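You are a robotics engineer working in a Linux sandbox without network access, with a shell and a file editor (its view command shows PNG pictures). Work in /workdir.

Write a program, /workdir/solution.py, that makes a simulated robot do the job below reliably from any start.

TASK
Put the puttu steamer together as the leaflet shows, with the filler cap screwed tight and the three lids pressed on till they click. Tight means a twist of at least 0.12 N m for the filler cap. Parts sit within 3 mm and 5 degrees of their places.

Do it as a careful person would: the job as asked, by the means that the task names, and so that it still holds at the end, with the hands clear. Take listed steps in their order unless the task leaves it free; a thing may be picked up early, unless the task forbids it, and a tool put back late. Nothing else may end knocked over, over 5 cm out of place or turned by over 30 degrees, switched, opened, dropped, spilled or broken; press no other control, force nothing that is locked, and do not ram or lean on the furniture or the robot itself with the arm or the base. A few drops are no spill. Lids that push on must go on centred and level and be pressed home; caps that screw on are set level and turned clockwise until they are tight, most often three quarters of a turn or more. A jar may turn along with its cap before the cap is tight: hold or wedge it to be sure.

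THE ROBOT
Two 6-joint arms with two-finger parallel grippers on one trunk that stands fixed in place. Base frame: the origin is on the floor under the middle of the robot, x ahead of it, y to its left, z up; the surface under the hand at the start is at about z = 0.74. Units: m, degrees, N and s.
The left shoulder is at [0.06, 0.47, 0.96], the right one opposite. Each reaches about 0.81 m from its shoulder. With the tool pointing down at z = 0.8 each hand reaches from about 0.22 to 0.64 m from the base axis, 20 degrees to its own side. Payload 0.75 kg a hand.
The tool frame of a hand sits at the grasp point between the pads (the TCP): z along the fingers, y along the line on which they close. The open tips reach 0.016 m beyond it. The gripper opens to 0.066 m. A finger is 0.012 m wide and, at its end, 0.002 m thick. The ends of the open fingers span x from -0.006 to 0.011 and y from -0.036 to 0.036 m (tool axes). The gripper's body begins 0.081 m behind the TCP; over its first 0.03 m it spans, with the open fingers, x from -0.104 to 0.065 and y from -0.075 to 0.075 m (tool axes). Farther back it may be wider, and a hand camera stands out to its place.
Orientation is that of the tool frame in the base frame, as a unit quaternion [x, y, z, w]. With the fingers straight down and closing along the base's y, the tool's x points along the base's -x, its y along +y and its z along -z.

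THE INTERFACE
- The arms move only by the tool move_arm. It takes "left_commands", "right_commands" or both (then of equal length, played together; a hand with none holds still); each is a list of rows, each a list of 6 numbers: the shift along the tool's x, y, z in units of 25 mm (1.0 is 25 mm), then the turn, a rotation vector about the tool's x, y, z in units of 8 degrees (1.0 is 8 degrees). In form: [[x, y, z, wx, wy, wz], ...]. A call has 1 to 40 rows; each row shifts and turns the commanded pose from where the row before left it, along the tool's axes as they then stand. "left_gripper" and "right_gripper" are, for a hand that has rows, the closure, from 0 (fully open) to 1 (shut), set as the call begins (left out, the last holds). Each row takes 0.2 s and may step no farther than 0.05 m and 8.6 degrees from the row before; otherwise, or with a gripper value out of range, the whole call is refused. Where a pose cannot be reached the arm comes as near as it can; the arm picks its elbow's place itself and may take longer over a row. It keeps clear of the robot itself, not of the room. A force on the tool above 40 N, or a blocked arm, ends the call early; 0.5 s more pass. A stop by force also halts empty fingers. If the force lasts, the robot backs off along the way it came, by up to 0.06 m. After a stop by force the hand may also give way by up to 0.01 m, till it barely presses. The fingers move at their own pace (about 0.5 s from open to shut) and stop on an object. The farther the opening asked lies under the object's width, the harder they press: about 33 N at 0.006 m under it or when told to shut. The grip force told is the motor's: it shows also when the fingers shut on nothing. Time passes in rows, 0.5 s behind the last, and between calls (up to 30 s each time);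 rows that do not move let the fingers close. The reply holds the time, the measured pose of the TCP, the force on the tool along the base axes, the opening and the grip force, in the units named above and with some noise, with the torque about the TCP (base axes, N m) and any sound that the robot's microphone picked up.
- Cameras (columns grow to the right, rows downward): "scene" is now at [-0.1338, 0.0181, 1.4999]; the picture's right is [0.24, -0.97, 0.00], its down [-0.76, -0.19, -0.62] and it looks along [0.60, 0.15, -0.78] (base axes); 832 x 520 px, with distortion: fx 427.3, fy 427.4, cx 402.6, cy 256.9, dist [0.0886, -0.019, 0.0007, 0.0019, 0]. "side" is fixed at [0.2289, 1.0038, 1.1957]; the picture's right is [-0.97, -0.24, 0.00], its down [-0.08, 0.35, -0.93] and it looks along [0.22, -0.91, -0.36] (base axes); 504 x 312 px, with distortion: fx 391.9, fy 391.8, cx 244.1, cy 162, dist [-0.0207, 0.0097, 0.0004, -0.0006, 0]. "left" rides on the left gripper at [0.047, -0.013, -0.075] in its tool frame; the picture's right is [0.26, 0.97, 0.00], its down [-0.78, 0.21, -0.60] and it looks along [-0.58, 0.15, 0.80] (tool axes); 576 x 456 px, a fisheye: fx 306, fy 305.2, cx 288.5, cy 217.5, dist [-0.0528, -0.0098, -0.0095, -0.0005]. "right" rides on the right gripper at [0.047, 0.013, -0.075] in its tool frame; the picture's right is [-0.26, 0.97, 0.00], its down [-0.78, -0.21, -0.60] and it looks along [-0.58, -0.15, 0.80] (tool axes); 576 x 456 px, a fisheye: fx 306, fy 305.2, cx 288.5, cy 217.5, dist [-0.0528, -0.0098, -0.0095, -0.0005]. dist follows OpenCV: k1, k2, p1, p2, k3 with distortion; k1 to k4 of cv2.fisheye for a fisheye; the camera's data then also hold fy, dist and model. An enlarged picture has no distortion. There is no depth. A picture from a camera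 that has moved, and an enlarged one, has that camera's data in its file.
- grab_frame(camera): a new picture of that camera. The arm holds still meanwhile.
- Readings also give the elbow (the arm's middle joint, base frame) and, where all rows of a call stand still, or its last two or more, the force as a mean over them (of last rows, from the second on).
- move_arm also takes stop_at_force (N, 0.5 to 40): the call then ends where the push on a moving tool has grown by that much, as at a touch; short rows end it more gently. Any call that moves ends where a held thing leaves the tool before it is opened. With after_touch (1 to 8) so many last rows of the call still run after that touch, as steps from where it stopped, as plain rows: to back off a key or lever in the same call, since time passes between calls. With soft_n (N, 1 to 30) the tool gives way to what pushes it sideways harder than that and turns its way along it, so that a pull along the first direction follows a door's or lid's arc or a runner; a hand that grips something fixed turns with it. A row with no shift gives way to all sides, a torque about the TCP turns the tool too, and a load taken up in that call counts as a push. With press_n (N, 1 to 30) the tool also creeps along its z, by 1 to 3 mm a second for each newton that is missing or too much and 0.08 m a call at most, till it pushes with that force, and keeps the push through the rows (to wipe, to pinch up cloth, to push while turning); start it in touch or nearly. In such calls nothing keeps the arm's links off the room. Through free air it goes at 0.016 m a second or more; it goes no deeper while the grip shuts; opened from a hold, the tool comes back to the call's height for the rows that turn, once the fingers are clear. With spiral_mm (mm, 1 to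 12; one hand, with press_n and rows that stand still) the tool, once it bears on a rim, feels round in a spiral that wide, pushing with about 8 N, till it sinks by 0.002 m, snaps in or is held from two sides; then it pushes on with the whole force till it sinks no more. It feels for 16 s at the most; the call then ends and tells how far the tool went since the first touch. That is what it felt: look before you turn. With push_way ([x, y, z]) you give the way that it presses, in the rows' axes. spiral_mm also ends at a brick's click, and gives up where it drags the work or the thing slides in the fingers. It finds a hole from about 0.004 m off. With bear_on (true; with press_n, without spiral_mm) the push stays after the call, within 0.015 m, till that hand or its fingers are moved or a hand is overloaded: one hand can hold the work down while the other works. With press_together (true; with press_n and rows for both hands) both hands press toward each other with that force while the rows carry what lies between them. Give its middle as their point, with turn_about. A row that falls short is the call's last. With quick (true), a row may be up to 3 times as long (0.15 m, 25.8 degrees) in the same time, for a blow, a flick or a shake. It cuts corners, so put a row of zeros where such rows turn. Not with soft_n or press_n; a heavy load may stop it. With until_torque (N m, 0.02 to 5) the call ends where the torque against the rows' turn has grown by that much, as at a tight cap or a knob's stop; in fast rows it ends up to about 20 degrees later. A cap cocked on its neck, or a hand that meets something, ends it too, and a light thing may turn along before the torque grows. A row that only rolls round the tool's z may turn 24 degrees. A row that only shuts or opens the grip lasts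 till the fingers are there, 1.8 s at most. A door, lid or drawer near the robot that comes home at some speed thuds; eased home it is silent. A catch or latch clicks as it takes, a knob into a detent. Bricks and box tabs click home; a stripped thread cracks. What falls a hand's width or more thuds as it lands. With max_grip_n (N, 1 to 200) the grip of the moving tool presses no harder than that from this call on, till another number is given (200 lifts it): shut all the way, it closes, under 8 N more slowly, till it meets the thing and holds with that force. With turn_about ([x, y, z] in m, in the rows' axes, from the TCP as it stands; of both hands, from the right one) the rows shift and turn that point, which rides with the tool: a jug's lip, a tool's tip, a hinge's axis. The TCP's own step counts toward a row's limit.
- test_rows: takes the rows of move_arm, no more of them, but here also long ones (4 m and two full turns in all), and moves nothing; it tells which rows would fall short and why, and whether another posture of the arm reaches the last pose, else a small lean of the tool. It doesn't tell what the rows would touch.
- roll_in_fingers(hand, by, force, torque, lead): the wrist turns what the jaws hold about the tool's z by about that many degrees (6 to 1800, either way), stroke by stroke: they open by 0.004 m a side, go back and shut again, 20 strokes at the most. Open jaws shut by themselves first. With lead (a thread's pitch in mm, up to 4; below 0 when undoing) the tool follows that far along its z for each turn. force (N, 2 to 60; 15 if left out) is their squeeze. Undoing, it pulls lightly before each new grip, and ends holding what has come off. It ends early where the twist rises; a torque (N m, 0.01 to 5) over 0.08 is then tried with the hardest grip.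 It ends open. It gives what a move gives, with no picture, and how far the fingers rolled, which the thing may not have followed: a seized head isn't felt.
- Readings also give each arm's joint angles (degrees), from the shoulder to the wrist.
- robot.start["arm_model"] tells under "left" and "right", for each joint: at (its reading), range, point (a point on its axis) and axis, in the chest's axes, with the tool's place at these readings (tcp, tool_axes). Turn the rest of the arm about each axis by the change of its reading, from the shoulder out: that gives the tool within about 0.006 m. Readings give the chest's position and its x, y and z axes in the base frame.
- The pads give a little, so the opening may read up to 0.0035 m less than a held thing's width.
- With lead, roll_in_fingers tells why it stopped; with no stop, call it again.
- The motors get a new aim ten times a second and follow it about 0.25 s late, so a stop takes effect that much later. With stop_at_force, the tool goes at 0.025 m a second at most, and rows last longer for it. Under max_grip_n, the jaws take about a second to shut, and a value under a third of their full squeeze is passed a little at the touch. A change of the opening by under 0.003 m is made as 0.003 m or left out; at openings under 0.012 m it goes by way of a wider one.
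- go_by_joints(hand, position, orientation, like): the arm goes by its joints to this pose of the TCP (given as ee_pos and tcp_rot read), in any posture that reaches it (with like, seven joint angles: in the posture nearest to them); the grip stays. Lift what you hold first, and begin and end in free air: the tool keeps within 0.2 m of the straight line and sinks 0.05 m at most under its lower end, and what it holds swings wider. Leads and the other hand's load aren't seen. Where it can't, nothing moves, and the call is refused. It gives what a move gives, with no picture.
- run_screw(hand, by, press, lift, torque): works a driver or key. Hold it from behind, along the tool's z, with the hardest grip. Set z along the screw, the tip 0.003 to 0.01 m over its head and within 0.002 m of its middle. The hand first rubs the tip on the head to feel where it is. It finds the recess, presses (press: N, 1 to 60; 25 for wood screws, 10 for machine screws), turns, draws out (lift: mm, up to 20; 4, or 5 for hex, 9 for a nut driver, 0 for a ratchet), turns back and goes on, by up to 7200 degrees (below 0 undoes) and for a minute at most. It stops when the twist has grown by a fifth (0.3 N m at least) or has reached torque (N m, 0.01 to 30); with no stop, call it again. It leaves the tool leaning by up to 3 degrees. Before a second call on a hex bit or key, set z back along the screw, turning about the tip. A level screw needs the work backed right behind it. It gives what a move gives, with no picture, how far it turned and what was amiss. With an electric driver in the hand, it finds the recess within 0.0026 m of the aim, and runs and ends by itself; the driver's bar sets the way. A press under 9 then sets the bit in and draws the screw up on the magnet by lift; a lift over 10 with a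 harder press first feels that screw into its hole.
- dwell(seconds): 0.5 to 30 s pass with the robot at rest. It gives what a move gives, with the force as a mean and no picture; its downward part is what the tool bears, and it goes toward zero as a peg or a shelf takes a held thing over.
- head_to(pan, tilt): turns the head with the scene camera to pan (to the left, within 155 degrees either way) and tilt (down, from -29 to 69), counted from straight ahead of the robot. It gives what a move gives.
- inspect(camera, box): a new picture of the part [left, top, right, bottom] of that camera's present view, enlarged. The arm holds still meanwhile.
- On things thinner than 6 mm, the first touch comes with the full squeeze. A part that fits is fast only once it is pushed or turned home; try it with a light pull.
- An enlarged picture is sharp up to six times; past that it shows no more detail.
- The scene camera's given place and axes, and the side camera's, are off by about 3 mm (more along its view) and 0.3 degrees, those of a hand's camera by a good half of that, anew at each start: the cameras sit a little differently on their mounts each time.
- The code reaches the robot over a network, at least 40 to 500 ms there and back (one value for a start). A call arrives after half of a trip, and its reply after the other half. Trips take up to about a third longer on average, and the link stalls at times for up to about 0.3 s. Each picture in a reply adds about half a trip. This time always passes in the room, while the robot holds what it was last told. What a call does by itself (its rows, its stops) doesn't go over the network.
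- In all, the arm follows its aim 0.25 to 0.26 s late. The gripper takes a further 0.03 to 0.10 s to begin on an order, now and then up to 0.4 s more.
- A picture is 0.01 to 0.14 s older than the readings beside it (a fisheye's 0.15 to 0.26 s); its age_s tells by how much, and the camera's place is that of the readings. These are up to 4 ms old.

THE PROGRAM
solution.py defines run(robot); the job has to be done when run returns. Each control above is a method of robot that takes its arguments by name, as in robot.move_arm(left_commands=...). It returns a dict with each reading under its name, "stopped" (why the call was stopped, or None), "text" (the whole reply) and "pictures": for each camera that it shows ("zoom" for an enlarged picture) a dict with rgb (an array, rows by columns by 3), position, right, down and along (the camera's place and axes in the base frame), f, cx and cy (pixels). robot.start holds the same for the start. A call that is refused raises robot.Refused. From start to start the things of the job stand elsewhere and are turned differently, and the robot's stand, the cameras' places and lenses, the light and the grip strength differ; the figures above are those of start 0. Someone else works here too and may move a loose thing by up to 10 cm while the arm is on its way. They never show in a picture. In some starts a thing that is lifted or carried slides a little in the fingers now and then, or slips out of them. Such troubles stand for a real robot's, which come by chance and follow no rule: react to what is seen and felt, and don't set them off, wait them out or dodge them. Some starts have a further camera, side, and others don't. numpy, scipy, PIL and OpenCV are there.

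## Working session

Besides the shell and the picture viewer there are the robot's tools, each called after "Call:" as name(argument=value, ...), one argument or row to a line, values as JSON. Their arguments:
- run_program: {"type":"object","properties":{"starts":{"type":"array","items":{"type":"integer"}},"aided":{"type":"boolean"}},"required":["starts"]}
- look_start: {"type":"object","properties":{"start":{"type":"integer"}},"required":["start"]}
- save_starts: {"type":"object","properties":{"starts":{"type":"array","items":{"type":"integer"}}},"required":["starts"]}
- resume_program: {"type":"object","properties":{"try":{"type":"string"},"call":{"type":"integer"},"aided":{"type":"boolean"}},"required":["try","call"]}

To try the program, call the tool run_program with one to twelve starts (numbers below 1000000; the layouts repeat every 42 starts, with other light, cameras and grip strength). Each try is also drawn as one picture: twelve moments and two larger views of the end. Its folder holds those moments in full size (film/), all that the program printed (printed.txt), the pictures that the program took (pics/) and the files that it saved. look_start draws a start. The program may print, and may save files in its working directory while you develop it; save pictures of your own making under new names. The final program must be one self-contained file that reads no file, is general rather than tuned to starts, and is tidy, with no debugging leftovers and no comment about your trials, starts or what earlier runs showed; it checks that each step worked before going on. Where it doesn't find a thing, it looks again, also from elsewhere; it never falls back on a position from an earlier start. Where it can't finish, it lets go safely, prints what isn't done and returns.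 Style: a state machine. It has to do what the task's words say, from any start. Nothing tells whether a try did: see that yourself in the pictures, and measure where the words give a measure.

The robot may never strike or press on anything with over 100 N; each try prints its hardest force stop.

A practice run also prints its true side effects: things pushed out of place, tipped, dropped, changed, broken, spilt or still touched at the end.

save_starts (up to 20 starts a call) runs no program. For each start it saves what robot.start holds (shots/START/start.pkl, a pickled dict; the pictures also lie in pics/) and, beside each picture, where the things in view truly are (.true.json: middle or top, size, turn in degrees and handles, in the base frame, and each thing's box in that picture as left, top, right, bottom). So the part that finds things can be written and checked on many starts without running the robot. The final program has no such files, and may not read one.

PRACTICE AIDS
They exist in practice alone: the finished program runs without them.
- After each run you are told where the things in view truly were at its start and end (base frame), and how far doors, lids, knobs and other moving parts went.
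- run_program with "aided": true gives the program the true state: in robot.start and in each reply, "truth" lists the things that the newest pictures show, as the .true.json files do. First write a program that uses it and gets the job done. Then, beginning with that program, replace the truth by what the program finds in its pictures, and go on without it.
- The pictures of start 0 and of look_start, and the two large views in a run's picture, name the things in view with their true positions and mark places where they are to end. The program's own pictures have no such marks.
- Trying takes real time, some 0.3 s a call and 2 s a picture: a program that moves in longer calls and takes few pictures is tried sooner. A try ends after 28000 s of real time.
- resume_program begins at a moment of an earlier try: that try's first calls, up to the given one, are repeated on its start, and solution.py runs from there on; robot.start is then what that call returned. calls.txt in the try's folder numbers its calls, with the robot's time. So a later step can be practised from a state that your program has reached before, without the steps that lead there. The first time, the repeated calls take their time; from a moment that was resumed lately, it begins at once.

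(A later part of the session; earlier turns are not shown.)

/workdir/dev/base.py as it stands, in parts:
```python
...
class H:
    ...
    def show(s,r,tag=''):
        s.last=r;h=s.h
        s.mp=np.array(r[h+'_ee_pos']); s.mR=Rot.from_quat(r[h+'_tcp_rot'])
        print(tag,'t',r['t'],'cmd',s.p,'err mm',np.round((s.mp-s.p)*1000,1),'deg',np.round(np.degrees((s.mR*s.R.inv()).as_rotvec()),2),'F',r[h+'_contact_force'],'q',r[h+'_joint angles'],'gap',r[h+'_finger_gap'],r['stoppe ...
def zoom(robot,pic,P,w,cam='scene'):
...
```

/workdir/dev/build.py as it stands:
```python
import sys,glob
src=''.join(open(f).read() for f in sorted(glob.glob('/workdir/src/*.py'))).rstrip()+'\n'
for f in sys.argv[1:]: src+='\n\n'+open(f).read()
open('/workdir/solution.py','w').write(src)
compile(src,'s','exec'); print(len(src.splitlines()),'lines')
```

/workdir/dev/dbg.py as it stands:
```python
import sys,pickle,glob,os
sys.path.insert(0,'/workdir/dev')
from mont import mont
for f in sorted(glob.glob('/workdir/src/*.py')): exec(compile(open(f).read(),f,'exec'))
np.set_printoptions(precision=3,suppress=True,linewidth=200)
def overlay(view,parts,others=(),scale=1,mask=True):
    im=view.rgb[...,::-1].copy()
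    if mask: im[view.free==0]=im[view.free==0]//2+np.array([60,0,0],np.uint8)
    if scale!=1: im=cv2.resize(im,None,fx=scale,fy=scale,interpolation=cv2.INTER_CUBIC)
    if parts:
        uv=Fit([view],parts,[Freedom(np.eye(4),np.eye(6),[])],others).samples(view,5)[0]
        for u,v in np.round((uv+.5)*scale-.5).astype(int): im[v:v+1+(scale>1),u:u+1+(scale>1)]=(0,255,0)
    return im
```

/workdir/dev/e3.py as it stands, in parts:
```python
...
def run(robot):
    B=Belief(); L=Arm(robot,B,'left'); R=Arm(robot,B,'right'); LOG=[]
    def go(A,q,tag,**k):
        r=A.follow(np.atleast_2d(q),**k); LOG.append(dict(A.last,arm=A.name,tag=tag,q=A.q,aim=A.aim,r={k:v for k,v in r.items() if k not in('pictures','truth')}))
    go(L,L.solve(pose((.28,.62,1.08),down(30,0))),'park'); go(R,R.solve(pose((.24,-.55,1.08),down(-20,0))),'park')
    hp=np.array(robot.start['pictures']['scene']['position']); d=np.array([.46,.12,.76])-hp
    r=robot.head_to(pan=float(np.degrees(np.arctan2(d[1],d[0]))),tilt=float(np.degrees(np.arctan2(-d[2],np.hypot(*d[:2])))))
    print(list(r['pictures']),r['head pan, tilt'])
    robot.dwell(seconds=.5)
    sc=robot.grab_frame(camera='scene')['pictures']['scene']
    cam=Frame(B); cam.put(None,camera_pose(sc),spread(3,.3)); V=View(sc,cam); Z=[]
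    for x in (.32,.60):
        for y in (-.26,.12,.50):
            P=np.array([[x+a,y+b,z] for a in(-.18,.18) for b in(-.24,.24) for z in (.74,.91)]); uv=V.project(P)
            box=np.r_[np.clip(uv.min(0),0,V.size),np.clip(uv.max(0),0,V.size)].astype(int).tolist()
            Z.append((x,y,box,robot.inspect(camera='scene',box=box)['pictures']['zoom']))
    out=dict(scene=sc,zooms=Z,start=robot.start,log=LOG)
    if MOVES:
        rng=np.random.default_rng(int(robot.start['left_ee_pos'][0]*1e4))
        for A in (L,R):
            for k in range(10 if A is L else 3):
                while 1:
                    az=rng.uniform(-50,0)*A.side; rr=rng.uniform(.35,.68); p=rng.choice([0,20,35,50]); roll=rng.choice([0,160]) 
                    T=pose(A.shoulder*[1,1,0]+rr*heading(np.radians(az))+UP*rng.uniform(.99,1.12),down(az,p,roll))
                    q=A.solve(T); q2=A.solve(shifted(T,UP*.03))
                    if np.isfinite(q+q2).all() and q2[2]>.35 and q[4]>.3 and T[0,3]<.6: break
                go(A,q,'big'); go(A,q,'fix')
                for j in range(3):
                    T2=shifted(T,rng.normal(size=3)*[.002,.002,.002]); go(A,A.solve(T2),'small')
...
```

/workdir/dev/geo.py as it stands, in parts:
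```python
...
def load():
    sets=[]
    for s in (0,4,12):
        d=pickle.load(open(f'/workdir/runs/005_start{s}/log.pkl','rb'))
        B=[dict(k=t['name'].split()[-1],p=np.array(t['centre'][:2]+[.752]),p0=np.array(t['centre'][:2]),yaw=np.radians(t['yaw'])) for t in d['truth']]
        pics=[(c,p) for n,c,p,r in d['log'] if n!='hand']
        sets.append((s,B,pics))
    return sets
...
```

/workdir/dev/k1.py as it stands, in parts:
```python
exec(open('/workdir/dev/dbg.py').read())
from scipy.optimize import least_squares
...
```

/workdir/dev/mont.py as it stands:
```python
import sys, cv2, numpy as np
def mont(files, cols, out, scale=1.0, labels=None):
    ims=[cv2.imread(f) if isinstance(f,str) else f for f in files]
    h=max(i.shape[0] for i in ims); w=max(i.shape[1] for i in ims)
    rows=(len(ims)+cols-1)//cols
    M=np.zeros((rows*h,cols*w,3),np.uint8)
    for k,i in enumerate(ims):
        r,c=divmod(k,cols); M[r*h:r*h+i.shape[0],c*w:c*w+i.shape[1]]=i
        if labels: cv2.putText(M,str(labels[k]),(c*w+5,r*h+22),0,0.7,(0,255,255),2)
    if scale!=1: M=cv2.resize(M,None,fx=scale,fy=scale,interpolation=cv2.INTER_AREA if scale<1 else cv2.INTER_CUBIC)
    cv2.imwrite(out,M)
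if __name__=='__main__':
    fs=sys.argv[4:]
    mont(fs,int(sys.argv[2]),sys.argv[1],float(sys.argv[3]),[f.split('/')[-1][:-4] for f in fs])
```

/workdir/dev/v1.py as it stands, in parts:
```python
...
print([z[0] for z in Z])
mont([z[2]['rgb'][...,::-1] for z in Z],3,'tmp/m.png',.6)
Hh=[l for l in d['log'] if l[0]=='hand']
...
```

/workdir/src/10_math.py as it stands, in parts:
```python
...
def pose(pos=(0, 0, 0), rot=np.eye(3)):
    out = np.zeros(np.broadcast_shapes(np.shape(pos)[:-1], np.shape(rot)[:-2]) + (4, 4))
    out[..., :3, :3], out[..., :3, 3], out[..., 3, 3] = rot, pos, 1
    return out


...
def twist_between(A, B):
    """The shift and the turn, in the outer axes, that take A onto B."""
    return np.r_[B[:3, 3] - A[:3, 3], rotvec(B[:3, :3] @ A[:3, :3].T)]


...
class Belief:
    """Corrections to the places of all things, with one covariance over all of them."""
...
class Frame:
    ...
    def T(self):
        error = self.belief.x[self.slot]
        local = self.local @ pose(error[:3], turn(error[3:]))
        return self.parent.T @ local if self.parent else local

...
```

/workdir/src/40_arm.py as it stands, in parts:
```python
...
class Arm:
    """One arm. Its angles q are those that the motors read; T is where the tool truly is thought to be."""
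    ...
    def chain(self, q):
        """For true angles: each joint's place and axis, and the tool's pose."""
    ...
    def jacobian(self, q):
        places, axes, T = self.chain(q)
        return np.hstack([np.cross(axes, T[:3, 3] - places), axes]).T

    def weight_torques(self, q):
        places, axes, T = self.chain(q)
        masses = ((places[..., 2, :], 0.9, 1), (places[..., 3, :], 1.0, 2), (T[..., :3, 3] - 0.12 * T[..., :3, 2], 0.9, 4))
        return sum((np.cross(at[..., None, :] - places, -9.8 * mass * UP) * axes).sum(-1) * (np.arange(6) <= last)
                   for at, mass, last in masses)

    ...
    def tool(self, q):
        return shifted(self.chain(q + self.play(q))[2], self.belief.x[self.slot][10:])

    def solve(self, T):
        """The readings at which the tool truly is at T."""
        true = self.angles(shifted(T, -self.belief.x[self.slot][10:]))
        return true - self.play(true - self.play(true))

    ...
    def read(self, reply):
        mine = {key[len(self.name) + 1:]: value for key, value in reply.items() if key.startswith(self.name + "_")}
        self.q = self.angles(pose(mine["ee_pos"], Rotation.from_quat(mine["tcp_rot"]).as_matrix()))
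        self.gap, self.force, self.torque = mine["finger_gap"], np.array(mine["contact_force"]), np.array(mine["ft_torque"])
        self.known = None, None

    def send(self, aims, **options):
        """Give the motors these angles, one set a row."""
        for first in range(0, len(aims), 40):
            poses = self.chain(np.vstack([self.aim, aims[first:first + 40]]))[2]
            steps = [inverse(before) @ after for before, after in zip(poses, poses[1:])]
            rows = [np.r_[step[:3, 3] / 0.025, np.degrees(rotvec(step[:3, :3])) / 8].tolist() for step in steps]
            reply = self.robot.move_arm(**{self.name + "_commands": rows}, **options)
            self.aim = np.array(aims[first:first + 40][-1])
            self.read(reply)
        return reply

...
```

Call:
run_program(
  starts=[0,1,2],
)

```text
start 0: the program ran to its end; ended at 337 s after 116 calls; force stops 0; side effects: none; picture: runs/006_start0/film.png
truly, at the start (base frame, m): puttu pot middle [0.442, 0.128, 0.794], turned 90.0 degrees; nozzle plate middle [0.467, 0.346, 0.774], turned -75.0 degrees; sealing ring middle [0.294, 0.418, 0.755], turned 90.0 degrees; puttu tube middle [0.553, -0.045, 0.827], turned -80.0 degrees; coir sleeve middle [0.407, -0.032, 0.777], turned 90.0 degrees; stemmed sieve middle [0.538, 0.524, 0.814], turned -74.0 degrees; sealing ring middle [0.306, 0.328, 0.755], turned 175.0 degrees; puttu tube middle [0.517, -0.127, 0.827], turned 90.0 degrees; coir sleeve middle [0.426, -0.13, 0.777], turned -176.0 degrees; stemmed sieve middle [0.444, 0.538, 0.814], turned 5.0 degrees; sealing ring middle [0.294, 0.238, 0.755], turned 90.0 degrees; puttu tube middle [0.53, -0.276, 0.827], turned 45.0 degrees; coir sleeve middle [0.428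, -0.265, 0.777], turned -129.0 degrees; stemmed sieve middle [0.301, 0.5, 0.814], turned 70.0 degrees; filler cap middle [0.286, 0.167, 0.759], turned 113.0 degrees; tube lid middle [0.287, 0.014, 0.765], turned 64.0 degrees
truly, at the end (base frame, m): puttu pot middle [0.442, 0.128, 0.794], turned 90.0 degrees; nozzle plate middle [0.467, 0.346, 0.774], turned -75.0 degrees; sealing ring middle [0.294, 0.418, 0.755], turned 90.0 degrees; puttu tube middle [0.553, -0.045, 0.827], turned -80.0 degrees; coir sleeve middle [0.407, -0.032, 0.777], turned 90.0 degrees; stemmed sieve middle [0.538, 0.524, 0.814], turned -74.0 degrees; sealing ring middle [0.306, 0.328, 0.755], turned 175.0 degrees; puttu tube middle [0.517, -0.127, 0.827], turned 90.0 degrees; coir sleeve middle [0.426, -0.13, 0.777], turned -176.0 degrees; stemmed sieve middle [0.444, 0.538, 0.814], turned 5.0 degrees; sealing ring middle [0.294, 0.238, 0.755], turned 90.0 degrees; puttu tube middle [0.53, -0.276, 0.827], turned 45.0 degrees; coir sleeve middle [0.428, -0.265, 0.777], turned -129.0 degrees; stemmed sieve middle [0.301, 0.5, 0.814], turned 70.0 degrees; filler cap middle [0.286, 0.167, 0.759], turned 113.0 degrees; tube lid middle [0.287, 0.014, 0.765], turned 64.0 degrees
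[] [9.8, 50.8]

start 1: the program ran to its end; ended at 296 s after 117 calls; force stops 0; side effects: none; picture: runs/006_start1/film.png
truly, at the start (base frame, m): puttu pot middle [0.492, 0.178, 0.794], turned 90.0 degrees; nozzle plate middle [0.498, 0.393, 0.774], turned 87.0 degrees; sealing ring middle [0.324, 0.481, 0.755], turned 113.0 degrees; puttu tube middle [0.611, 0.023, 0.827], turned 82.0 degrees; coir sleeve middle [0.457, 0.018, 0.777], turned 90.0 degrees; stemmed sieve middle [0.523, 0.554, 0.814], turned 96.0 degrees; sealing ring middle [0.344, 0.378, 0.755], turned 90.0 degrees; puttu tube middle [0.599, -0.062, 0.827], turned 90.0 degrees; coir sleeve middle [0.469, -0.056, 0.777], turned 87.0 degrees; stemmed sieve middle [0.454, 0.526, 0.814], turned 118.0 degrees; sealing ring middle [0.315, 0.29, 0.755], turned 8.0 degrees; puttu tube middle [0.578, -0.227, 0.827], turned -154.0 degrees; coir sleeve middle [0.415, -0.209, 0.777], turned -39.0 degrees; stemmed sieve middle [0.384, 0.564, 0.814], turned -169.0 degrees; filler cap middle [0.303, 0.165, 0.759], turned -95.0 degrees; tube lid middle [0.352, 0.018, 0.765], turned 90.0 degrees
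truly, at the end (base frame, m): puttu pot middle [0.492, 0.178, 0.794], turned 90.0 degrees; nozzle plate middle [0.498, 0.393, 0.774], turned 87.0 degrees; sealing ring middle [0.324, 0.481, 0.755], turned 113.0 degrees; puttu tube middle [0.611, 0.023, 0.827], turned 82.0 degrees; coir sleeve middle [0.457, 0.018, 0.777], turned 90.0 degrees; stemmed sieve middle [0.523, 0.554, 0.814], turned 96.0 degrees; sealing ring middle [0.344, 0.378, 0.755], turned 90.0 degrees; puttu tube middle [0.599, -0.062, 0.827], turned 90.0 degrees; coir sleeve middle [0.469, -0.056, 0.777], turned 87.0 degrees; stemmed sieve middle [0.454, 0.526, 0.814], turned 118.0 degrees; sealing ring middle [0.315, 0.29, 0.755], turned 8.0 degrees; puttu tube middle [0.578, -0.227, 0.827], turned -154.0 degrees; coir sleeve middle [0.415, -0.209, 0.777], turned -39.0 degrees; stemmed sieve middle [0.384, 0.564, 0.814], turned -169.0 degrees; filler cap middle [0.303, 0.165, 0.759], turned -95.0 degrees; tube lid middle [0.352, 0.018, 0.765], turned 90.0 degrees
[] [9.9, 51.1]

start 2: the program ran to its end; ended at 296 s after 116 calls; force stops 0; side effects: none; picture: runs/006_start2/film.png
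truly, at the start (base frame, m): puttu pot middle [0.492, 0.178, 0.794], turned 90.0 degrees; nozzle plate middle [0.517, 0.396, 0.774], turned -75.0 degrees; sealing ring middle [0.313, 0.452, 0.755], turned 91.0 degrees; puttu tube middle [0.567, 0.018, 0.827], turned 90.0 degrees; coir sleeve middle [0.484, -0.011, 0.777], turned -148.0 degrees; stemmed sieve middle [0.576, 0.586, 0.814], turned -129.0 degrees; sealing ring middle [0.344, 0.378, 0.755], turned 90.0 degrees; puttu tube middle [0.65, -0.084, 0.815], turned -102.0 degrees; coir sleeve middle [0.331, 0.109, 0.777], turned -61.0 degrees; stemmed sieve middle [0.319, 0.523, 0.814], turned 155.0 degrees; sealing ring middle [0.344, 0.288, 0.755], turned 90.0 degrees; puttu tube middle [0.537, -0.216, 0.827], turned 76.0 degrees; coir sleeve middle [0.452, -0.105, 0.777], turned -170.0 degrees; stemmed sieve middle [0.5, 0.574, 0.814], turned 175.0 degrees; filler cap middle [0.305, 0.188, 0.759], turned -98.0 degrees; tube lid middle [0.374, 0.002, 0.765], turned 19.0 degrees
truly, at the end (base frame, m): puttu pot middle [0.492, 0.178, 0.794], turned 90.0 degrees; nozzle plate middle [0.517, 0.396, 0.774], turned -75.0 degrees; sealing ring middle [0.313, 0.452, 0.755], turned 91.0 degrees; puttu tube middle [0.567, 0.018, 0.827], turned 90.0 degrees; coir sleeve middle [0.484, -0.011, 0.777], turned -148.0 degrees; stemmed sieve middle [0.576, 0.586, 0.814], turned -129.0 degrees; sealing ring middle [0.344, 0.378, 0.755], turned 90.0 degrees; puttu tube middle [0.65, -0.084, 0.815], turned -102.0 degrees; coir sleeve middle [0.331, 0.109, 0.777], turned -61.0 degrees; stemmed sieve middle [0.319, 0.523, 0.814], turned 155.0 degrees; sealing ring middle [0.344, 0.288, 0.755], turned 90.0 degrees;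 puttu tube middle [0.537, -0.216, 0.827], turned 76.0 degrees; coir sleeve middle [0.452, -0.105, 0.777], turned -170.0 degrees; stemmed sieve middle [0.5, 0.574, 0.814], turned 175.0 degrees; filler cap middle [0.305, 0.188, 0.759], turned -98.0 degrees; tube lid middle [0.374, 0.002, 0.765], turned 19.0 degrees
[] [10.6, 51.8]
```

```bash
cd /workdir; cat > dev/k2.py <<'E'
exec(open('/workdir/dev/dbg.py').read())
class Fake:
    def __init__(s,st): s.start=st
np.set_printoptions(precision=2)
for s in (0,1,2):
    d=pickle.load(open(f'runs/006_start{s}/log.pkl','rb'))
    B=Belief(); A={h:Arm(Fake(d['start']),B,h) for h in('left','right')}
    for h in A:
        a=A[h]; L=[l for l in d['log'] if l['arm']==h]
        tau=np.array([-a.jacobian(l['q']).T@np.r_[l['r'][h+'_contact_force'],l['r'][h+'_ft_torque']] for l in L]); dq=np.array([l['aim']-l['q'] for l in L])
        print(s,h,'K',np.array([np.polyfit(dq[:,j],tau[:,j],1) for j in range(6)]).T.round(2).tolist(), 'sd',np.degrees(dq.std(0)))
        for tag in ('big','fix','small','up','down'):
            M=[l for l in L if l['tag']==tag]; e=np.degrees([l['q']-l['goal'] for l in M]); w=np.array([l['way'] for l in M])
            pe=np.array([twist_between(a.tool(l['goal']),a.tool(l['q']))[:3]*1000 for l in M])
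            import warnings; warnings.simplefilter('ignore')
            if h=='left': print('   ',tag,'+',np.array([e[w[:,j]>0,j].mean() for j in range(6)]),'-',np.array([e[w[:,j]<0,j].mean() for j in range(6)]),'mm rms',np.sqrt((pe**2).mean(0)))
        if s==0:
          for l in L:
            if 'cam' in l: print('  cam',twist_between(a.tool(l['q'])@a.camera.local,l['cam'])*np.repeat([1000,57.3],3),'later',twist_between(a.tool(l['q']),a.tool(l['later']))*np.repeat([1000,57.3],3))
    if s==0:
        a=A['left']
        for l in d['log'][2:37]: print(l['tag'],np.degrees(l['goal']).round(),'mv',np.degrees(l['goal']-l['begin']).round(1),'err',np.degrees(l['q']-l['goal']),a.weight_torques(l['q'])[[1,2,4]].round(1))
print([(z[2],z[3]['rgb'].shape,z[3]['f']) for z in d['zooms']])
mont([z[3]['rgb'][...,::-1] for z in d['zooms']],3,'tmp/m.png',.6)
E
python3 dev/k2.py
```

```text
0 left K [[19.29, 13.14, 8.69, -1.05, 17.02, 1.12], [0.08, -0.22, -0.14, -0.0, 0.12, 0.01]] sd [0.2  0.4  0.46 0.49 0.3  0.44]
    big + [ 0.32  0.39  0.21 -0.54  0.34  0.87] - [ 0.07 -0.21 -0.32 -0.84 -0.12  0.08] mm rms [1.18 1.28 1.9 ]
    fix + [ 0.18 -0.06 -0.33 -0.32  0.25 -0.03] - [0.19 0.29 0.09 0.23 0.12 0.07] mm rms [1.2  1.07 1.6 ]
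    small + [ 0.21  0.17 -0.06 -0.55  0.35  0.42] - [ 0.23  0.12 -0.16 -0.49  0.05  0.23] mm rms [1.01 1.09 2.16]
    up + [  nan  0.59   nan -0.59  0.3   0.22] - [  nan -0.24 -0.22 -0.66   nan  0.05] mm rms [0.93 1.52 2.42]
    down + [  nan  0.1  -0.13 -0.39   nan  0.31] - [  nan  0.55   nan -0.61  0.17 -0.05] mm rms [1.25 1.07 2.51]
  cam [ 0.18  1.39 -0.23  0.21  0.05 -0.03] later [ 0.1  -0.1   0.8  -0.04 -0.1   0.01]
  cam [ 0.55  0.93 -0.01  0.13  0.16 -0.05] later [-0.1 -0.1  0.2 -0.  -0.  -0. ]
  cam [ 0.4   1.26 -0.4   0.27  0.07 -0.04] later [ 0.    0.4   0.3   0.22 -0.14  0.  ]
  cam [ 0.04  1.02 -0.1   0.16  0.04 -0.05] later [-0.2  0.   0.3  0.   0.   0. ]
  cam [ 0.14  0.48 -0.11  0.06  0.11  0.04] later [-0.  -0.2  0.8 -0.   0.   0. ]
0 right K [[12.63, -19.49, 84.58, -3.12, -50.84, -1.41], [-0.01, -0.33, 0.07, 0.04, 0.2, 0.01]] sd [0.28 0.29 0.4  0.27 0.24 0.34]
  cam [-1.45  0.98  0.25  0.17  0.09  0.01] later [ 0.    0.2   1.    0.06 -0.09 -0.  ]
big [-43.  36.  61.  -0.  33.  -0.] mv [-78.   42.7 -33.2   1.1 -59.9  -5.1] err [-0.21  0.04  0.15  0.39  0.23 -0.44] [11.   6.1  0.5]
fix [-43.  36.  61.  -0.  33.  -0.] mv [ 0.2 -0.  -0.1 -0.4 -0.2  0.4] err [ 0.18 -0.01  0.17  0.23 -0.29 -0.38] [11.   6.1  0.5]
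small [-43.  36.  60.  -0.  33.   0.] mv [-0.2  0.  -0.7 -0.3  0.8  0.4] err [ 0.16  0.01  0.07 -0.97  0.41  0.99] [11.   6.1  0.5]
small [-43.  36.  60.  -0.  33.   0.] mv [-0.2 -0.1  0.1  1.  -0.4 -1. ] err [ 0.12  0.13  0.2  -0.88 -0.02  0.68] [11.   6.1  0.5]
small [-43.  37.  60.   0.  33.  -0.] mv [-0.2  0.4 -0.5  1.1 -0.2 -0.9] err [ 0.22  0.06  0.16 -0.87 -0.01  0.65] [11.1  6.1  0.5]
up [-43.  36.  57.  -0.  38.   0.] mv [-0.1 -0.9 -3.6  0.7  4.3 -0.5] err [ 0.13  0.25 -0.22 -0.59  0.52  0.54] [11.   6.1  0.5]
down [-43.  36.  61.  -0.  33.  -0.] mv [-0.1  0.2  4.3  0.6 -5.  -0.5] err [ 0.12  0.31  0.    0.02  0.05 -0.29] [11.1  6.1  0.5]
big [-47.  21.  80.   0.  44.  -0.] mv [ -5.  -15.5  19.6  -0.   10.6   0.3] err [ 0.15 -0.21  0.28 -0.26  0.08  0.42] [8.9 5.9 0.4]
fix [-47.  21.  80.   0.  44.  -0.] mv [-0.2  0.2 -0.3  0.3 -0.1 -0.4] err [ 0.08 -0.13  0.16  0.17 -0.07 -0.09] [8.9 5.9 0.4]
small [-47.  21.  81.  -0.  43.   0.] mv [ 0.   0.1  0.1 -0.2 -0.2  0.2] err [-0.02 -0.07  0.27  0.01  0.19 -0.16] [8.9 5.9 0.4]
small [-48.  21.  80.   0.  43.  -0.] mv [-0.3  0.3 -0.5  0.2 -0.2 -0.2] err [ 0.08  0.01  0.05  0.02 -0.02 -0.17] [8.9 5.9 0.4]
small [-47.  20.  81.  -0.  43.   0.] mv [ 0.1 -1.2  1.  -0.2  0.2  0.4] err [-0.08 -0.17  0.1   0.14  0.28 -0.17] [8.7 5.9 0.4]
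up [-47.  20.  77.   0.  48.  -0.] mv [ 0.1  0.3 -5.  -0.1  4.4  0.2] err [ 0.07 -0.43  0.43  0.02  0.03 -0.18] [8.8 5.9 0.4]
down [-47.  21.  80.   0.  44.  -0.] mv [-0.1  1.2  3.4 -0.  -4.6  0.2] err [ 0.06 -0.09  0.4   0.01 -0.02 -0.08] [8.9 5.9 0.4]
big [-46.  -6. 109.  -0.  27. 160.] mv [  1.  -26.6  28.4  -0.1 -17.  160.1] err [ 0.13 -0.79  0.49 -0.91 -0.47  1.13] [5.  6.  0.5]
fix [-46.  -6. 109.  -0.  27. 160.] mv [-0.1  0.8 -0.5  0.9  0.5 -1.1] err [ 0.02 -0.15  0.24  0.23  0.07 -0.25] [5.1 6.  0.5]
small [-47.  -6. 109.   1.  27. 159.] mv [-0.5 -0.2 -0.5  0.6  0.5 -0.8] err [-0.04 -0.86  0.4   0.77 -0.12 -0.74] [5.  6.  0.5]
small [-46.  -6. 109.  -0.  26. 161.] mv [ 0.8  1.2  0.2 -2.1 -0.8  2.4] err [ 0.13 -0.17  0.35 -0.06 -0.14  0.34] [5.1 6.  0.5]
small [-46.  -5. 109.  -0.  26. 160.] mv [-0.3  0.8 -0.6  0.3 -0.2 -0.6] err [ 0.05 -0.13  0.33  0.07 -0.16  0.17] [5.2 6.  0.5]
up [-46.  -7. 105.  -0.  32. 160.] mv [-0.2 -1.4 -4.5  0.2  5.8 -0.5] err [ 0.17 -0.75  0.27 -0.1  -0.26  0.21] [5.  6.1 0.5]
down [-46.  -6. 109.  -0.  27. 160.] mv [-0.2  1.7  3.8  0.1 -4.7 -0.2] err [-0.08 -0.1   0.22  0.12 -0.09 -0.4 ] [5.1 6.  0.5]
big [-39.  38.  39.  -0. 102.  -0.] mv [   7.9   44.3  -70.2   -0.1   75.8 -159.6] err [ 0.16  0.26 -0.37 -0.12  0.44  0.15] [10.7  5.5 -0. ]
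fix [-39.  38.  39.  -0. 102.  -0.] mv [-0.2 -0.3  0.4  0.1 -0.4 -0.2] err [ 0.13  0.31 -0.54 -0.08  0.45  0.13] [10.7  5.5 -0. ]
small [-38.  39.  38.  -0. 103.   0.] mv [ 0.1  0.1 -0.2  0.1 -0.1  0.1] err [ 0.12  0.47 -0.62 -0.11  0.12  0.11] [10.8  5.4  0. ]
small [-39.  38.  41.   0. 102.  -0.] mv [-0.4 -1.6  2.7  0.1 -1.1 -0.4] err [ 0.14  0.17  0.14 -0.11 -0.35  0.14] [10.6  5.5  0. ]
small [-39.  39.  38.   0. 103.  -0.] mv [-0.1  0.8 -2.6  0.1  1.8 -0.1] err [ 0.1   0.43 -0.53 -0.08  0.32 -0.01] [10.7  5.4 -0. ]
up [-39.  41.  31.  -0. 109.   0.] mv [-0.   1.5 -7.   0.1  5.3  0.1] err [ 0.02  0.94 -0.87 -0.27  0.32 -0.15] [10.9  5.3 -0. ]
down [-39.  38.  39.  -0. 102.  -0.] mv [-0.  -3.1  9.5  0.3 -6.8  0.2] err [ 0.02  0.29 -0.29  0.22  0.07 -0.02] [10.7  5.5 -0. ]
big [-24.   5. 100.  -0.  25. 160.] mv [ 14.8 -33.8  61.1  -0.2 -77.4 160. ] err [ 0.26 -0.43  0.55 -1.49 -0.31  1.19] [6.6 5.9 0.5]
fix [-24.   5. 100.  -0.  25. 160.] mv [-0.3  0.4 -0.6  1.5  0.3 -1.2] err [ 0.19  0.1   0.07 -0.43  0.36  0.22] [6.7 5.9 0.5]
small [-23.   5. 100.  -1.  24. 161.] mv [ 0.3  0.1  0.4 -0.5 -0.9  1. ] err [ 0.29  0.13  0.19 -1.59 -0.03  1.55] [6.7 5.9 0.5]
small [-24.   5. 100.  -0.  25. 160.] mv [-0.7  0.1 -0.6  2.4  0.2 -2.6] err [ 0.28  0.05  0.11 -1.46  0.5   1.29] [6.7 5.9 0.5]
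small [-23.   5. 100.  -1.  25. 161.] mv [ 0.1 -0.4 -0.1  0.7 -0.2 -0.4] err [ 0.35 -0.39 -0.02 -1.47 -0.01  1.26] [6.6 5.9 0.5]
up [-24.   4.  96.  -0.  30. 160.] mv [-0.8 -0.7 -3.9  2.3  5.  -2.4] err [ 0.33 -0.5   0.32 -0.78  0.1   0.69] [6.6 6.  0.5]
down [-24.   5. 100.  -0.  25. 160.] mv [-0.3  1.5  3.5  0.8 -4.9 -0.7] err [ 0.25  0.05  0.1  -1.59  0.09  1.36] [6.7 5.9 0.5]
1 left K [[5.99, 20.77, 81.52, -0.39, -15.97, 0.86], [0.04, -0.15, 0.45, 0.01, 0.22, 0.01]] sd [0.23 0.33 0.27 0.56 0.21 0.55]
    big + [ 0.23  0.01  0.66 -0.43  0.23  0.3 ] - [ 0.   -0.9   0.01   nan  0.04 -0.09] mm rms [2.43 1.21 1.48]
    fix + [ 0.17 -0.08  0.14 -0.81  0.29  0.6 ] - [ 0.22 -0.17  0.23 -0.71 -0.03  0.57] mm rms [1.15 0.69 1.83]
    small + [ 0.13 -0.03  0.36 -0.65  0.16  0.35] - [ 0.16 -0.38  0.15 -0.59  0.01  0.29] mm rms [1.72 0.72 2.18]
    up + [  nan  0.02   nan -0.37  0.15  0.12] - [  nan -0.6   0.25 -0.67   nan -0.06] mm rms [2.08 1.09 2.29]
    down + [  nan -0.08  0.33 -1.34   nan -0.  ] - [  nan -0.04   nan -0.66  0.    0.14] mm rms [1.48 0.51 2.22]
1 right K [[4.56, 38.37, -27.95, 0.87, 29.23, 1.11], [-0.06, -0.07, -0.04, 0.03, 0.19, 0.01]] sd [0.23 0.38 0.35 0.38 0.33 0.44]
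2 left K [[9.69, 6.53, 179.92, -1.49, 58.45, -0.28], [0.01, -0.22, 1.06, -0.0, 0.17, -0.0]] sd [0.24 0.33 0.19 0.46 0.2  0.38]
    big + [ 0.24 -0.12  0.58 -0.1   0.28  0.16] - [ 0.01 -0.78  0.26 -0.63  0.06  0.19] mm rms [3.   1.36 2.1 ]
    fix + [-0.09 -0.19   nan -0.48  0.03  0.42] - [ 0.19   nan  0.34 -0.09 -0.09  0.26] mm rms [1.56 0.75 1.35]
    small + [ 0.08 -0.22  0.49 -0.33  0.17  0.31] - [ 0.18 -0.57  0.33 -0.22 -0.11  0.26] mm rms [2.06 1.32 2.15]
    up + [  nan -0.13   nan -0.56  0.09  0.39] - [  nan -0.72  0.43 -0.33   nan  0.26] mm rms [2.64 1.53 2.06]
    down + [  nan -0.2   0.48 -0.23   nan  0.46] - [  nan -0.59   nan -0.7  -0.03  0.32] mm rms [2.14 1.54 1.95]
2 right K [[4.21, -13.4, 15.56, -0.11, 25.35, 1.69], [-0.08, -0.43, -0.08, -0.0, 0.2, -0.01]] sd [0.3  0.28 0.49 0.47 0.3  0.47]
[([437, 212, 733, 415], (518, 832, 3), 818.7), ([263, 194, 497, 376], (518, 832, 3), 905.7), ([91, 176, 363, 347], (518, 832, 3), 961.7), ([448, 151, 674, 300], (518, 832, 3), 1105.4), ([312, 139, 498, 278], (518, 832, 3), 1186.0), ([176, 125, 382, 259], (518, 832, 3), 1234.9)]
```

```bash
cd /workdir; python3 - <<'E'
s=open('src/40_arm.py').read()
s=s.replace('''    def send(self, aims''','''    def take_over(self):
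        """In free air: make sure of the pose that the motors aim at, which rows only change relatively."""
        T = self.chain(self.q)[2]
        self.aim = self.q.copy()
        self.read(self.robot.go_by_joints(hand=self.name, position=T[:3, 3].tolist(),
                                          orientation=Rotation.from_matrix(T[:3, :3]).as_quat().tolist()))

    def send(self, aims''')
open('src/40_arm.py','w').write(s)
s=open('dev/e3.py').read()
s=s.replace("    go(L,L.solve(pose((.28,.62","    L.take_over(); R.take_over()\n    go(L,L.solve(pose((.28,.62")
s=s.replace("                if k%2:\n","""                if k%2==0:
                    for j in range(2):
                        g=A.q.copy(); r=A.send(np.array([g+A.middle+A.friction*rng.choice([-1.5,1.5],6)]*4)); LOG.append(dict(goal=g,arm=A.name,tag='lead',q=A.q,aim=A.aim,r={k:v for k,v in r.items() if k not in('pictures','truth')}))
                if k%2:\n""")
s=s.replace("    print(list(r['pictures']),r['head pan, tilt'])\n","").replace("range(10 if A is L else 3)","range(8 if A is L else 4)")
open('dev/e3.py','w').write(s)
s=open('dev/k2.py').read()
s=s.replace("for s in (0,1,2)","for s in (3,4,5)").replace('006_','007_').replace('s==0','s==3').replace("L=[l for l in d['log'] if l['arm']==h]","L=[l for l in d['log'] if l['arm']==h]; LL=[l for l in L if l['tag']=='lead']").replace("l['r'][h+'_ft_torque']] for l in L]); dq=np.array([l['aim']-l['q'] for l in L])","l['r'][h+'_ft_torque']] for l in LL]); dq=np.array([l['aim']-l['q'] for l in LL])").replace("'sd',np.degrees(dq.std(0))","'sd',np.degrees(dq.std(0)),'mean',np.degrees(dq.mean(0))").replace("for l in d['log'][2:37]: print","for l in d['log'][2:25]:\n          if l['tag']!='lead': print")
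open('dev/k2.py','w').write(s)
E
python3 dev/build.py dev/e3.py
```

```text
632 lines
```

Call:
run_program(
  starts=[3,4,5],
)

```text
start 3: the program ran to its end; ended at 321 s after 124 calls; force stops 0; side effects: none; picture: runs/007_start3/film.png
truly, at the start (base frame, m): puttu pot middle [0.478, 0.18, 0.794], turned 91.0 degrees; nozzle plate middle [0.5, 0.399, 0.774], turned -74.0 degrees; sealing ring middle [0.303, 0.464, 0.755], turned -7.0 degrees; puttu tube middle [0.675, 0.01, 0.81], turned 17.0 degrees; coir sleeve middle [0.445, 0.02, 0.777], turned 91.0 degrees; stemmed sieve middle [0.515, 0.555, 0.814], turned 74.0 degrees; sealing ring middle [0.327, 0.379, 0.755], turned 91.0 degrees; puttu tube middle [0.556, -0.074, 0.827], turned 91.0 degrees; coir sleeve middle [0.446, -0.075, 0.777], turned 91.0 degrees; stemmed sieve middle [0.316, 0.58, 0.814], turned -72.0 degrees; sealing ring middle [0.298, 0.182, 0.755], turned -96.0 degrees; puttu tube middle [0.543, -0.228, 0.827], turned -164.0 degrees; coir sleeve middle [0.427, -0.208, 0.777], turned -107.0 degrees; stemmed sieve middle [0.388, 0.554, 0.814], turned 91.0 degrees; filler cap middle [0.356, 0.175, 0.759], turned 97.0 degrees; tube lid middle [0.338, 0.1, 0.765], turned 87.0 degrees
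truly, at the end (base frame, m): puttu pot middle [0.478, 0.18, 0.794], turned 91.0 degrees; nozzle plate middle [0.5, 0.399, 0.774], turned -74.0 degrees; sealing ring middle [0.303, 0.464, 0.755], turned -7.0 degrees; puttu tube middle [0.675, 0.01, 0.81], turned 17.0 degrees; coir sleeve middle [0.445, 0.02, 0.777], turned 91.0 degrees; stemmed sieve middle [0.515, 0.555, 0.814], turned 74.0 degrees; sealing ring middle [0.327, 0.379, 0.755], turned 91.0 degrees; puttu tube middle [0.556, -0.074, 0.827], turned 91.0 degrees; coir sleeve middle [0.446, -0.075, 0.777], turned 91.0 degrees; stemmed sieve middle [0.316, 0.58, 0.814], turned -72.0 degrees; sealing ring middle [0.298, 0.182, 0.755], turned -96.0 degrees; puttu tube middle [0.543, -0.228, 0.827], turned -164.0 degrees; coir sleeve middle [0.427, -0.208, 0.777], turned -107.0 degrees; stemmed sieve middle [0.388, 0.554, 0.814], turned 91.0 degrees; filler cap middle [0.356, 0.175, 0.759], turned 97.0 degrees; tube lid middle [0.338, 0.1, 0.765], turned 87.0 degrees

start 4: the program ran to its end; ended at 287 s after 123 calls; force stops 0; side effects: none; picture: runs/007_start4/film.png
truly, at the start (base frame, m): puttu pot middle [0.491, 0.18, 0.794], turned 89.0 degrees; nozzle plate middle [0.497, 0.402, 0.774], turned -7.0 degrees; sealing ring middle [0.334, 0.467, 0.755], turned -162.0 degrees; puttu tube middle [0.604, 0.021, 0.827], turned -42.0 degrees; coir sleeve middle [0.452, 0.021, 0.777], turned 89.0 degrees; stemmed sieve middle [0.575, 0.553, 0.814], turned 89.0 degrees; sealing ring middle [0.324, 0.381, 0.755], turned -158.0 degrees; puttu tube middle [0.559, -0.077, 0.827], turned 89.0 degrees; coir sleeve middle [0.461, -0.06, 0.777], turned -98.0 degrees; stemmed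 sieve middle [0.306, 0.546, 0.814], turned 86.0 degrees; sealing ring middle [0.345, 0.252, 0.755], turned -52.0 degrees; puttu tube middle [0.523, -0.222, 0.827], turned 89.0 degrees; coir sleeve middle [0.428, -0.223, 0.777], turned -9.0 degrees; stemmed sieve middle [0.368, 0.572, 0.814], turned 179.0 degrees; filler cap middle [0.365, 0.318, 0.759], turned -93.0 degrees; tube lid middle [0.309, 0.083, 0.765], turned -13.0 degrees
truly, at the end (base frame, m): puttu pot middle [0.491, 0.18, 0.794], turned 89.0 degrees; nozzle plate middle [0.497, 0.402, 0.774], turned -7.0 degrees; sealing ring middle [0.334, 0.467, 0.755], turned -162.0 degrees; puttu tube middle [0.604, 0.021, 0.827], turned -42.0 degrees; coir sleeve middle [0.452, 0.021, 0.777], turned 89.0 degrees; stemmed sieve middle [0.575, 0.553, 0.814], turned 89.0 degrees; sealing ring middle [0.324, 0.381, 0.755], turned -158.0 degrees; puttu tube middle [0.559, -0.077, 0.827], turned 89.0 degrees; coir sleeve middle [0.461, -0.06, 0.777], turned -98.0 degrees; stemmed sieve middle [0.306, 0.546, 0.814], turned 86.0 degrees; sealing ring middle [0.345, 0.252, 0.755], turned -52.0 degrees; puttu tube middle [0.523, -0.222, 0.827], turned 89.0 degrees; coir sleeve middle [0.428, -0.223, 0.777], turned -9.0 degrees; stemmed sieve middle [0.368, 0.572, 0.814], turned 179.0 degrees; filler cap middle [0.365, 0.318, 0.759], turned -93.0 degrees; tube lid middle [0.309, 0.083, 0.765], turned -13.0 degrees

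start 5: the program ran to its end; ended at 336 s after 123 calls; force stops 0; side effects: none; picture: runs/007_start5/film.png
truly, at the start (base frame, m): puttu pot middle [0.487, 0.11, 0.794], turned 92.0 degrees; nozzle plate middle [0.505, 0.328, 0.774], turned -73.0 degrees; sealing ring middle [0.383, 0.506, 0.755], turned -11.0 degrees; puttu tube middle [0.621, -0.053, 0.827], turned 5.0 degrees; coir sleeve middle [0.491, -0.057, 0.777], turned -43.0 degrees; stemmed sieve middle [0.55, 0.487, 0.814], turned 92.0 degrees; sealing ring middle [0.332, 0.305, 0.755], turned 92.0 degrees; puttu tube middle [0.562, -0.152, 0.827], turned 47.0 degrees; coir sleeve middle [0.449, -0.154, 0.777], turned -20.0 degrees; stemmed sieve middle [0.334, 0.393, 0.814], turned 179.0 degrees; sealing ring middle [0.299, 0.229, 0.755], turned 174.0 degrees; puttu tube middle [0.548, -0.263, 0.827], turned 48.0 degrees; coir sleeve middle [0.463, -0.241, 0.777], turned 92.0 degrees; stemmed sieve middle [0.309, 0.498, 0.814], turned 171.0 degrees; filler cap middle [0.362, 0.112, 0.759], turned 65.0 degrees; tube lid middle [0.318, -0.007, 0.765], turned -135.0 degrees
truly, at the end (base frame, m): puttu pot middle [0.487, 0.11, 0.794], turned 92.0 degrees; nozzle plate middle [0.505, 0.328, 0.774], turned -73.0 degrees; sealing ring middle [0.383, 0.506, 0.755], turned -11.0 degrees; puttu tube middle [0.621, -0.053, 0.827], turned 5.0 degrees; coir sleeve middle [0.491, -0.057, 0.777], turned -43.0 degrees; stemmed sieve middle [0.55, 0.487, 0.814], turned 92.0 degrees; sealing ring middle [0.332, 0.305, 0.755], turned 92.0 degrees; puttu tube middle [0.562, -0.152, 0.827], turned 47.0 degrees; coir sleeve middle [0.449, -0.154, 0.777], turned -20.0 degrees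; stemmed sieve middle [0.334, 0.393, 0.814], turned 179.0 degrees; sealing ring middle [0.299, 0.229, 0.755], turned 174.0 degrees; puttu tube middle [0.548, -0.263, 0.827], turned 48.0 degrees; coir sleeve middle [0.463, -0.241, 0.777], turned 92.0 degrees; stemmed sieve middle [0.309, 0.498, 0.814], turned 171.0 degrees; filler cap middle [0.362, 0.112, 0.759], turned 65.0 degrees; tube lid middle [0.318, -0.007, 0.765], turned -135.0 degrees
```

```bash
cd /workdir; python3 dev/k2.py
```

```text
3 left K [[17.58, 36.46, 119.17, -0.78, -73.84, 0.23], [-0.04, 0.42, 1.1, -0.0, 0.11, 0.01]] sd [0.19 0.5  0.44 0.3  0.18 0.35] mean [-0.04 -0.61 -0.34 -0.   -0.08 -0.03]
    big + [0.04 0.63 0.6  0.26 0.39 0.44] - [-0.11 -0.12  0.4  -0.19 -0.03 -0.41] mm rms [1.77 1.14 7.25]
    fix + [0.03 0.53  nan 0.46 0.15 0.02] - [-0.15  0.27  0.41 -0.    0.11 -0.23] mm rms [1.23 1.01 6.52]
    small + [0.07 0.5  0.61 0.05 0.36 0.24] - [-0.04  0.12  0.36 -0.18  0.01  0.03] mm rms [1.68 1.32 6.37]
    up + [  nan  0.47   nan  0.1   0.2  -0.03] - [ nan 0.55 0.54 0.01  nan 0.09] mm rms [1.16 1.   8.58]
    down + [  nan  0.57  0.48 -0.22   nan  0.08] - [ nan 0.03  nan 0.07 0.06 0.08] mm rms [1.08 0.84 7.91]
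  cam [ 0.34  0.39 -0.33 -0.04  0.12  0.04] later [-0.1  0.2 -0.   0.   0.   0. ]
  cam [ 0.3   0.98 -0.34 -0.03  0.04  0.03] later [-0.1  0.   0.2 -0.  -0.  -0. ]
  cam [ 0.13  0.07 -0.62 -0.09 -0.02  0.02] later [-0.1   0.    0.3   0.01 -0.1   0.01]
  cam [ 0.46  0.85 -0.14  0.02  0.11  0.04] later [0.2 0.1 0.6 0.  0.  0. ]
3 right K [[120.67, 57.09, 363.5, -5.48, -41.04, 3.44], [0.29, 0.57, 2.81, 0.03, 0.32, -0.01]] sd [0.13 0.59 0.18 0.27 0.28 0.32] mean [-0.05 -1.26 -0.42 -0.04 -0.05 -0.05]
  cam [-0.14  0.13 -0.31 -0.01  0.06  0.11] later [-0.1 -0.1  0.3 -0.   0.  -0. ]
  cam [-0.23  0.76 -0.09  0.01  0.04  0.1 ] later [-0.1   0.1   0.1   0.11  0.01  0.05]
big [-30.   4.  87.   0.  69. 160.] mv [-64.3  10.3  -7.    0.2 -23.7 155.7] err [-0.14  0.44  0.6   0.25  0.01  0.21] [6.4 5.8 0.2]
fix [-30.   4.  87.   0.  69. 160.] mv [ 0.1 -0.4 -0.6 -0.2 -0.  -0.2] err [ 0.22  0.02  0.65 -0.11 -0.04  0.06] [6.3 5.8 0.2]
small [-30.   4.  87.  -0.  69. 160.] mv [-0.   0.4 -0.9  0.  -0.1  0.2] err [-0.06  0.57  0.29  0.1  -0.13  0.32] [6.5 5.8 0.2]
small [-31.   4.  87.   0.  69. 160.] mv [-0.5 -0.9 -0.2  0.1  0.4 -0.9] err [-0.01  0.04  0.14  0.09  0.25 -0.32] [6.4 5.8 0.2]
small [-30.   3.  87.  -0.  69. 160.] mv [ 0.6 -0.3  0.3 -0.3 -0.4  0.9] err [ 0.13 -0.1   0.91 -0.21 -0.22  0.12] [6.3 5.8 0.2]
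up [-30.   4.  82.   0.  74. 160.] mv [-0.4  0.3 -6.   0.3  5.1 -0.4] err [ 0.03  0.4   0.73  0.02  0.18 -0.16] [6.4 5.8 0.2]
down [-30.   4.  87.   0.  69. 160.] mv [-0.  -0.5  4.2 -0.  -5.   0.2] err [ 0.01  0.32  0.75  0.05 -0.23  0.28] [6.4 5.8 0.2]
big [-48.  16.  77.  -0.  52. 160.] mv [-17.6  11.7 -11.3  -0.8 -15.5  -1.9] err [-0.2   0.85  0.27 -0.17 -0.08 -0.36] [8.4 6.  0.4]
fix [-48.  16.  77.  -0.  52. 160.] mv [ 0.2 -0.8 -0.3  0.2  0.1  0.4] err [-0.16  0.31  0.62  0.39 -0.21 -0.12] [8.3 6.  0.4]
small [-48.  15.  77.   0.  52. 160.] mv [-0.1 -0.8 -0.2 -0.2  0.2 -0.3] err [-0.09  0.38  0.24 -0.23  0.23  0.14] [8.2 6.  0.4]
small [-48.  16.  77.  -0.  53. 160.] mv [ 0.5 -0.  -0.9 -0.1  0.1  0.4] err [ 0.16 -0.    0.84  0.08  0.2  -0.1 ] [8.2 6.  0.4]
small [-47.  16.  77.  -0.  52. 161.] mv [ 0.3  0.4 -0.8 -0.4 -0.7  0.7] err [ 0.14  0.48  0.61 -0.46 -0.14  0.47] [8.4 6.  0.4]
up [-48.  16.  72.  -0.  57. 160.] mv [-0.7 -0.8 -5.3  0.9  5.1 -1.2] err [ 0.    0.66  0.53  0.13  0.02 -0.03] [8.4 6.  0.4]
down [-48.  16.  77.  -0.  52. 160.] mv [-0.  -0.6  4.2 -0.1 -4.8  0. ] err [-0.04  0.75  0.49  0.08 -0.21  0.08] [8.4 6.  0.4]
big [-25.  14.  73.   0.  93.  -0.] mv [  23.2   -2.4   -4.    -0.1   40.4 -160.1] err [-0.06  0.21  0.2  -0.15  0.26 -0.21] [ 7.6  5.6 -0. ]
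fix [-25.  14.  73.   0.  93.  -0.] mv [ 0.1 -0.2 -0.2  0.1 -0.3  0.2] err [ 0.08  0.05  0.27  0.2  -0.16  0.16] [ 7.6  5.6 -0. ]
small [-25.  15.  73.   0.  93.  -0.] mv [-0.2  0.4 -0.7 -0.2  0.2 -0.3] err [ 0.09  0.38  0.66 -0.27  0.18  0.15] [ 7.7  5.6 -0. ]
small [-25.  14.  73.   0.  93.  -1.] mv [-0.5 -0.6 -0.5  0.3 -0.1 -0.6] err [ 0.14  0.22  0.41  0.1  -0.02  0.11] [ 7.7  5.6 -0. ]
small [-25.  15.  72.   0.  93.  -0.] mv [ 0.4  0.4 -1.1 -0.1  0.   0.5] err [ 0.02  0.59  0.35 -0.15  0.31  0.32] [ 7.8  5.6 -0. ]
up [-25.  15.  68.   0.  97.  -0.] mv [ 0.  -1.  -4.7  0.2  4.4 -0.3] err [0.05 0.46 0.49 0.12 0.13 0.03] [ 7.7  5.5 -0. ]
down [-25.  14.  73.   0.  93.  -0.] mv [-0.  -0.9  4.8 -0.1 -5.  -0. ] err [ 0.05  0.27  0.44 -0.03 -0.01 -0.09] [ 7.7  5.6 -0. ]
4 left K [[50.3, 46.38, 218.96, 18.59, 81.38, -1.93], [-0.08, 0.57, 1.81, -0.03, 0.57, -0.0]] sd [0.17 0.56 0.28 0.19 0.23 0.22] mean [-0.   -0.95 -0.39 -0.06 -0.17  0.23]
    big + [ 0.08  0.74  0.28  0.17  0.31 -0.07] - [-0.08  0.52  0.39 -0.03  0.03 -0.35] mm rms [1.44 1.16 9.07]
    fix + [-0.07   nan   nan  0.23  0.09 -0.14] - [-0.18  0.55  0.1   0.09  0.27 -0.46] mm rms [1.07 1.05 7.22]
    small + [-0.1   0.55  0.47  0.28  0.31 -0.07] - [-0.15  0.46  0.26 -0.    0.12 -0.37] mm rms [1.28 1.07 7.96]
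    up + [  nan  0.69   nan  0.01  0.46 -0.11] - [  nan  0.91  0.2  -0.14   nan -0.35] mm rms [1.06 0.85 8.79]
    down + [  nan  0.7   0.43  0.14   nan -0.03] - [ nan 0.49  nan 0.2  0.29  nan] mm rms [1.58 0.89 9.49]
4 right K [[8.56, -305.95, 229.33, -4.92, -11.63, 2.27], [0.07, -0.51, 1.56, 0.05, -0.24, -0.02]] sd [0.23 0.1  0.29 0.45 0.25 0.66] mean [ 0.06 -0.2  -0.41  0.18 -0.08 -0.1 ]
5 left K [[35.24, 63.88, 188.49, 2.51, 150.42, -0.67], [-0.26, 1.17, 1.25, -0.02, 0.51, 0.01]] sd [0.16 0.63 0.27 0.34 0.21 0.41] mean [ 0.11 -0.89 -0.25 -0.21 -0.12  0.06]
    big + [-0.02  0.71  0.49  0.55  0.28  0.17] - [-0.22  0.41  0.52 -0.    0.11 -0.23] mm rms [ 1.97  0.85 10.49]
    fix + [-0.01   nan   nan  0.3  -0.12  0.06] - [ 0.04  0.51  0.47 -0.03 -0.08  0.24] mm rms [0.93 0.76 8.92]
    small + [-0.02  0.5   0.81  0.16  0.11  0.11] - [-0.02  0.43  0.48  0.02 -0.09 -0.17] mm rms [1.28 1.04 8.99]
    up + [ nan 0.6   nan 0.15 0.15 0.22] - [  nan  0.51  0.61 -0.06   nan -0.02] mm rms [ 1.22  1.19 10.45]
    down + [ nan 0.8  0.55 0.03  nan 0.53] - [  nan  0.34   nan  0.    0.08 -0.23] mm rms [ 1.26  0.71 10.54]
5 right K [[8.86, 62.0, 16.86, -15.36, 14.16, 6.86], [0.08, 1.49, 1.18, 0.04, 0.91, 0.01]] sd [0.14 0.77 0.48 0.22 0.15 0.09] mean [ 0.12 -1.18 -0.27  0.02 -0.07 -0.1 ]
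[([444, 205, 803, 451], (518, 832, 3), 821.4), ([232, 184, 516, 404], (518, 832, 3), 910.8), ([22, 163, 353, 370], (518, 832, 3), 965.5), ([456, 131, 730, 312], (518, 832, 3), 1105.8), ([291, 117, 516, 285], (518, 832, 3), 1191.4), ([125, 101, 376, 262], (518, 832, 3), 1247.9)]
```

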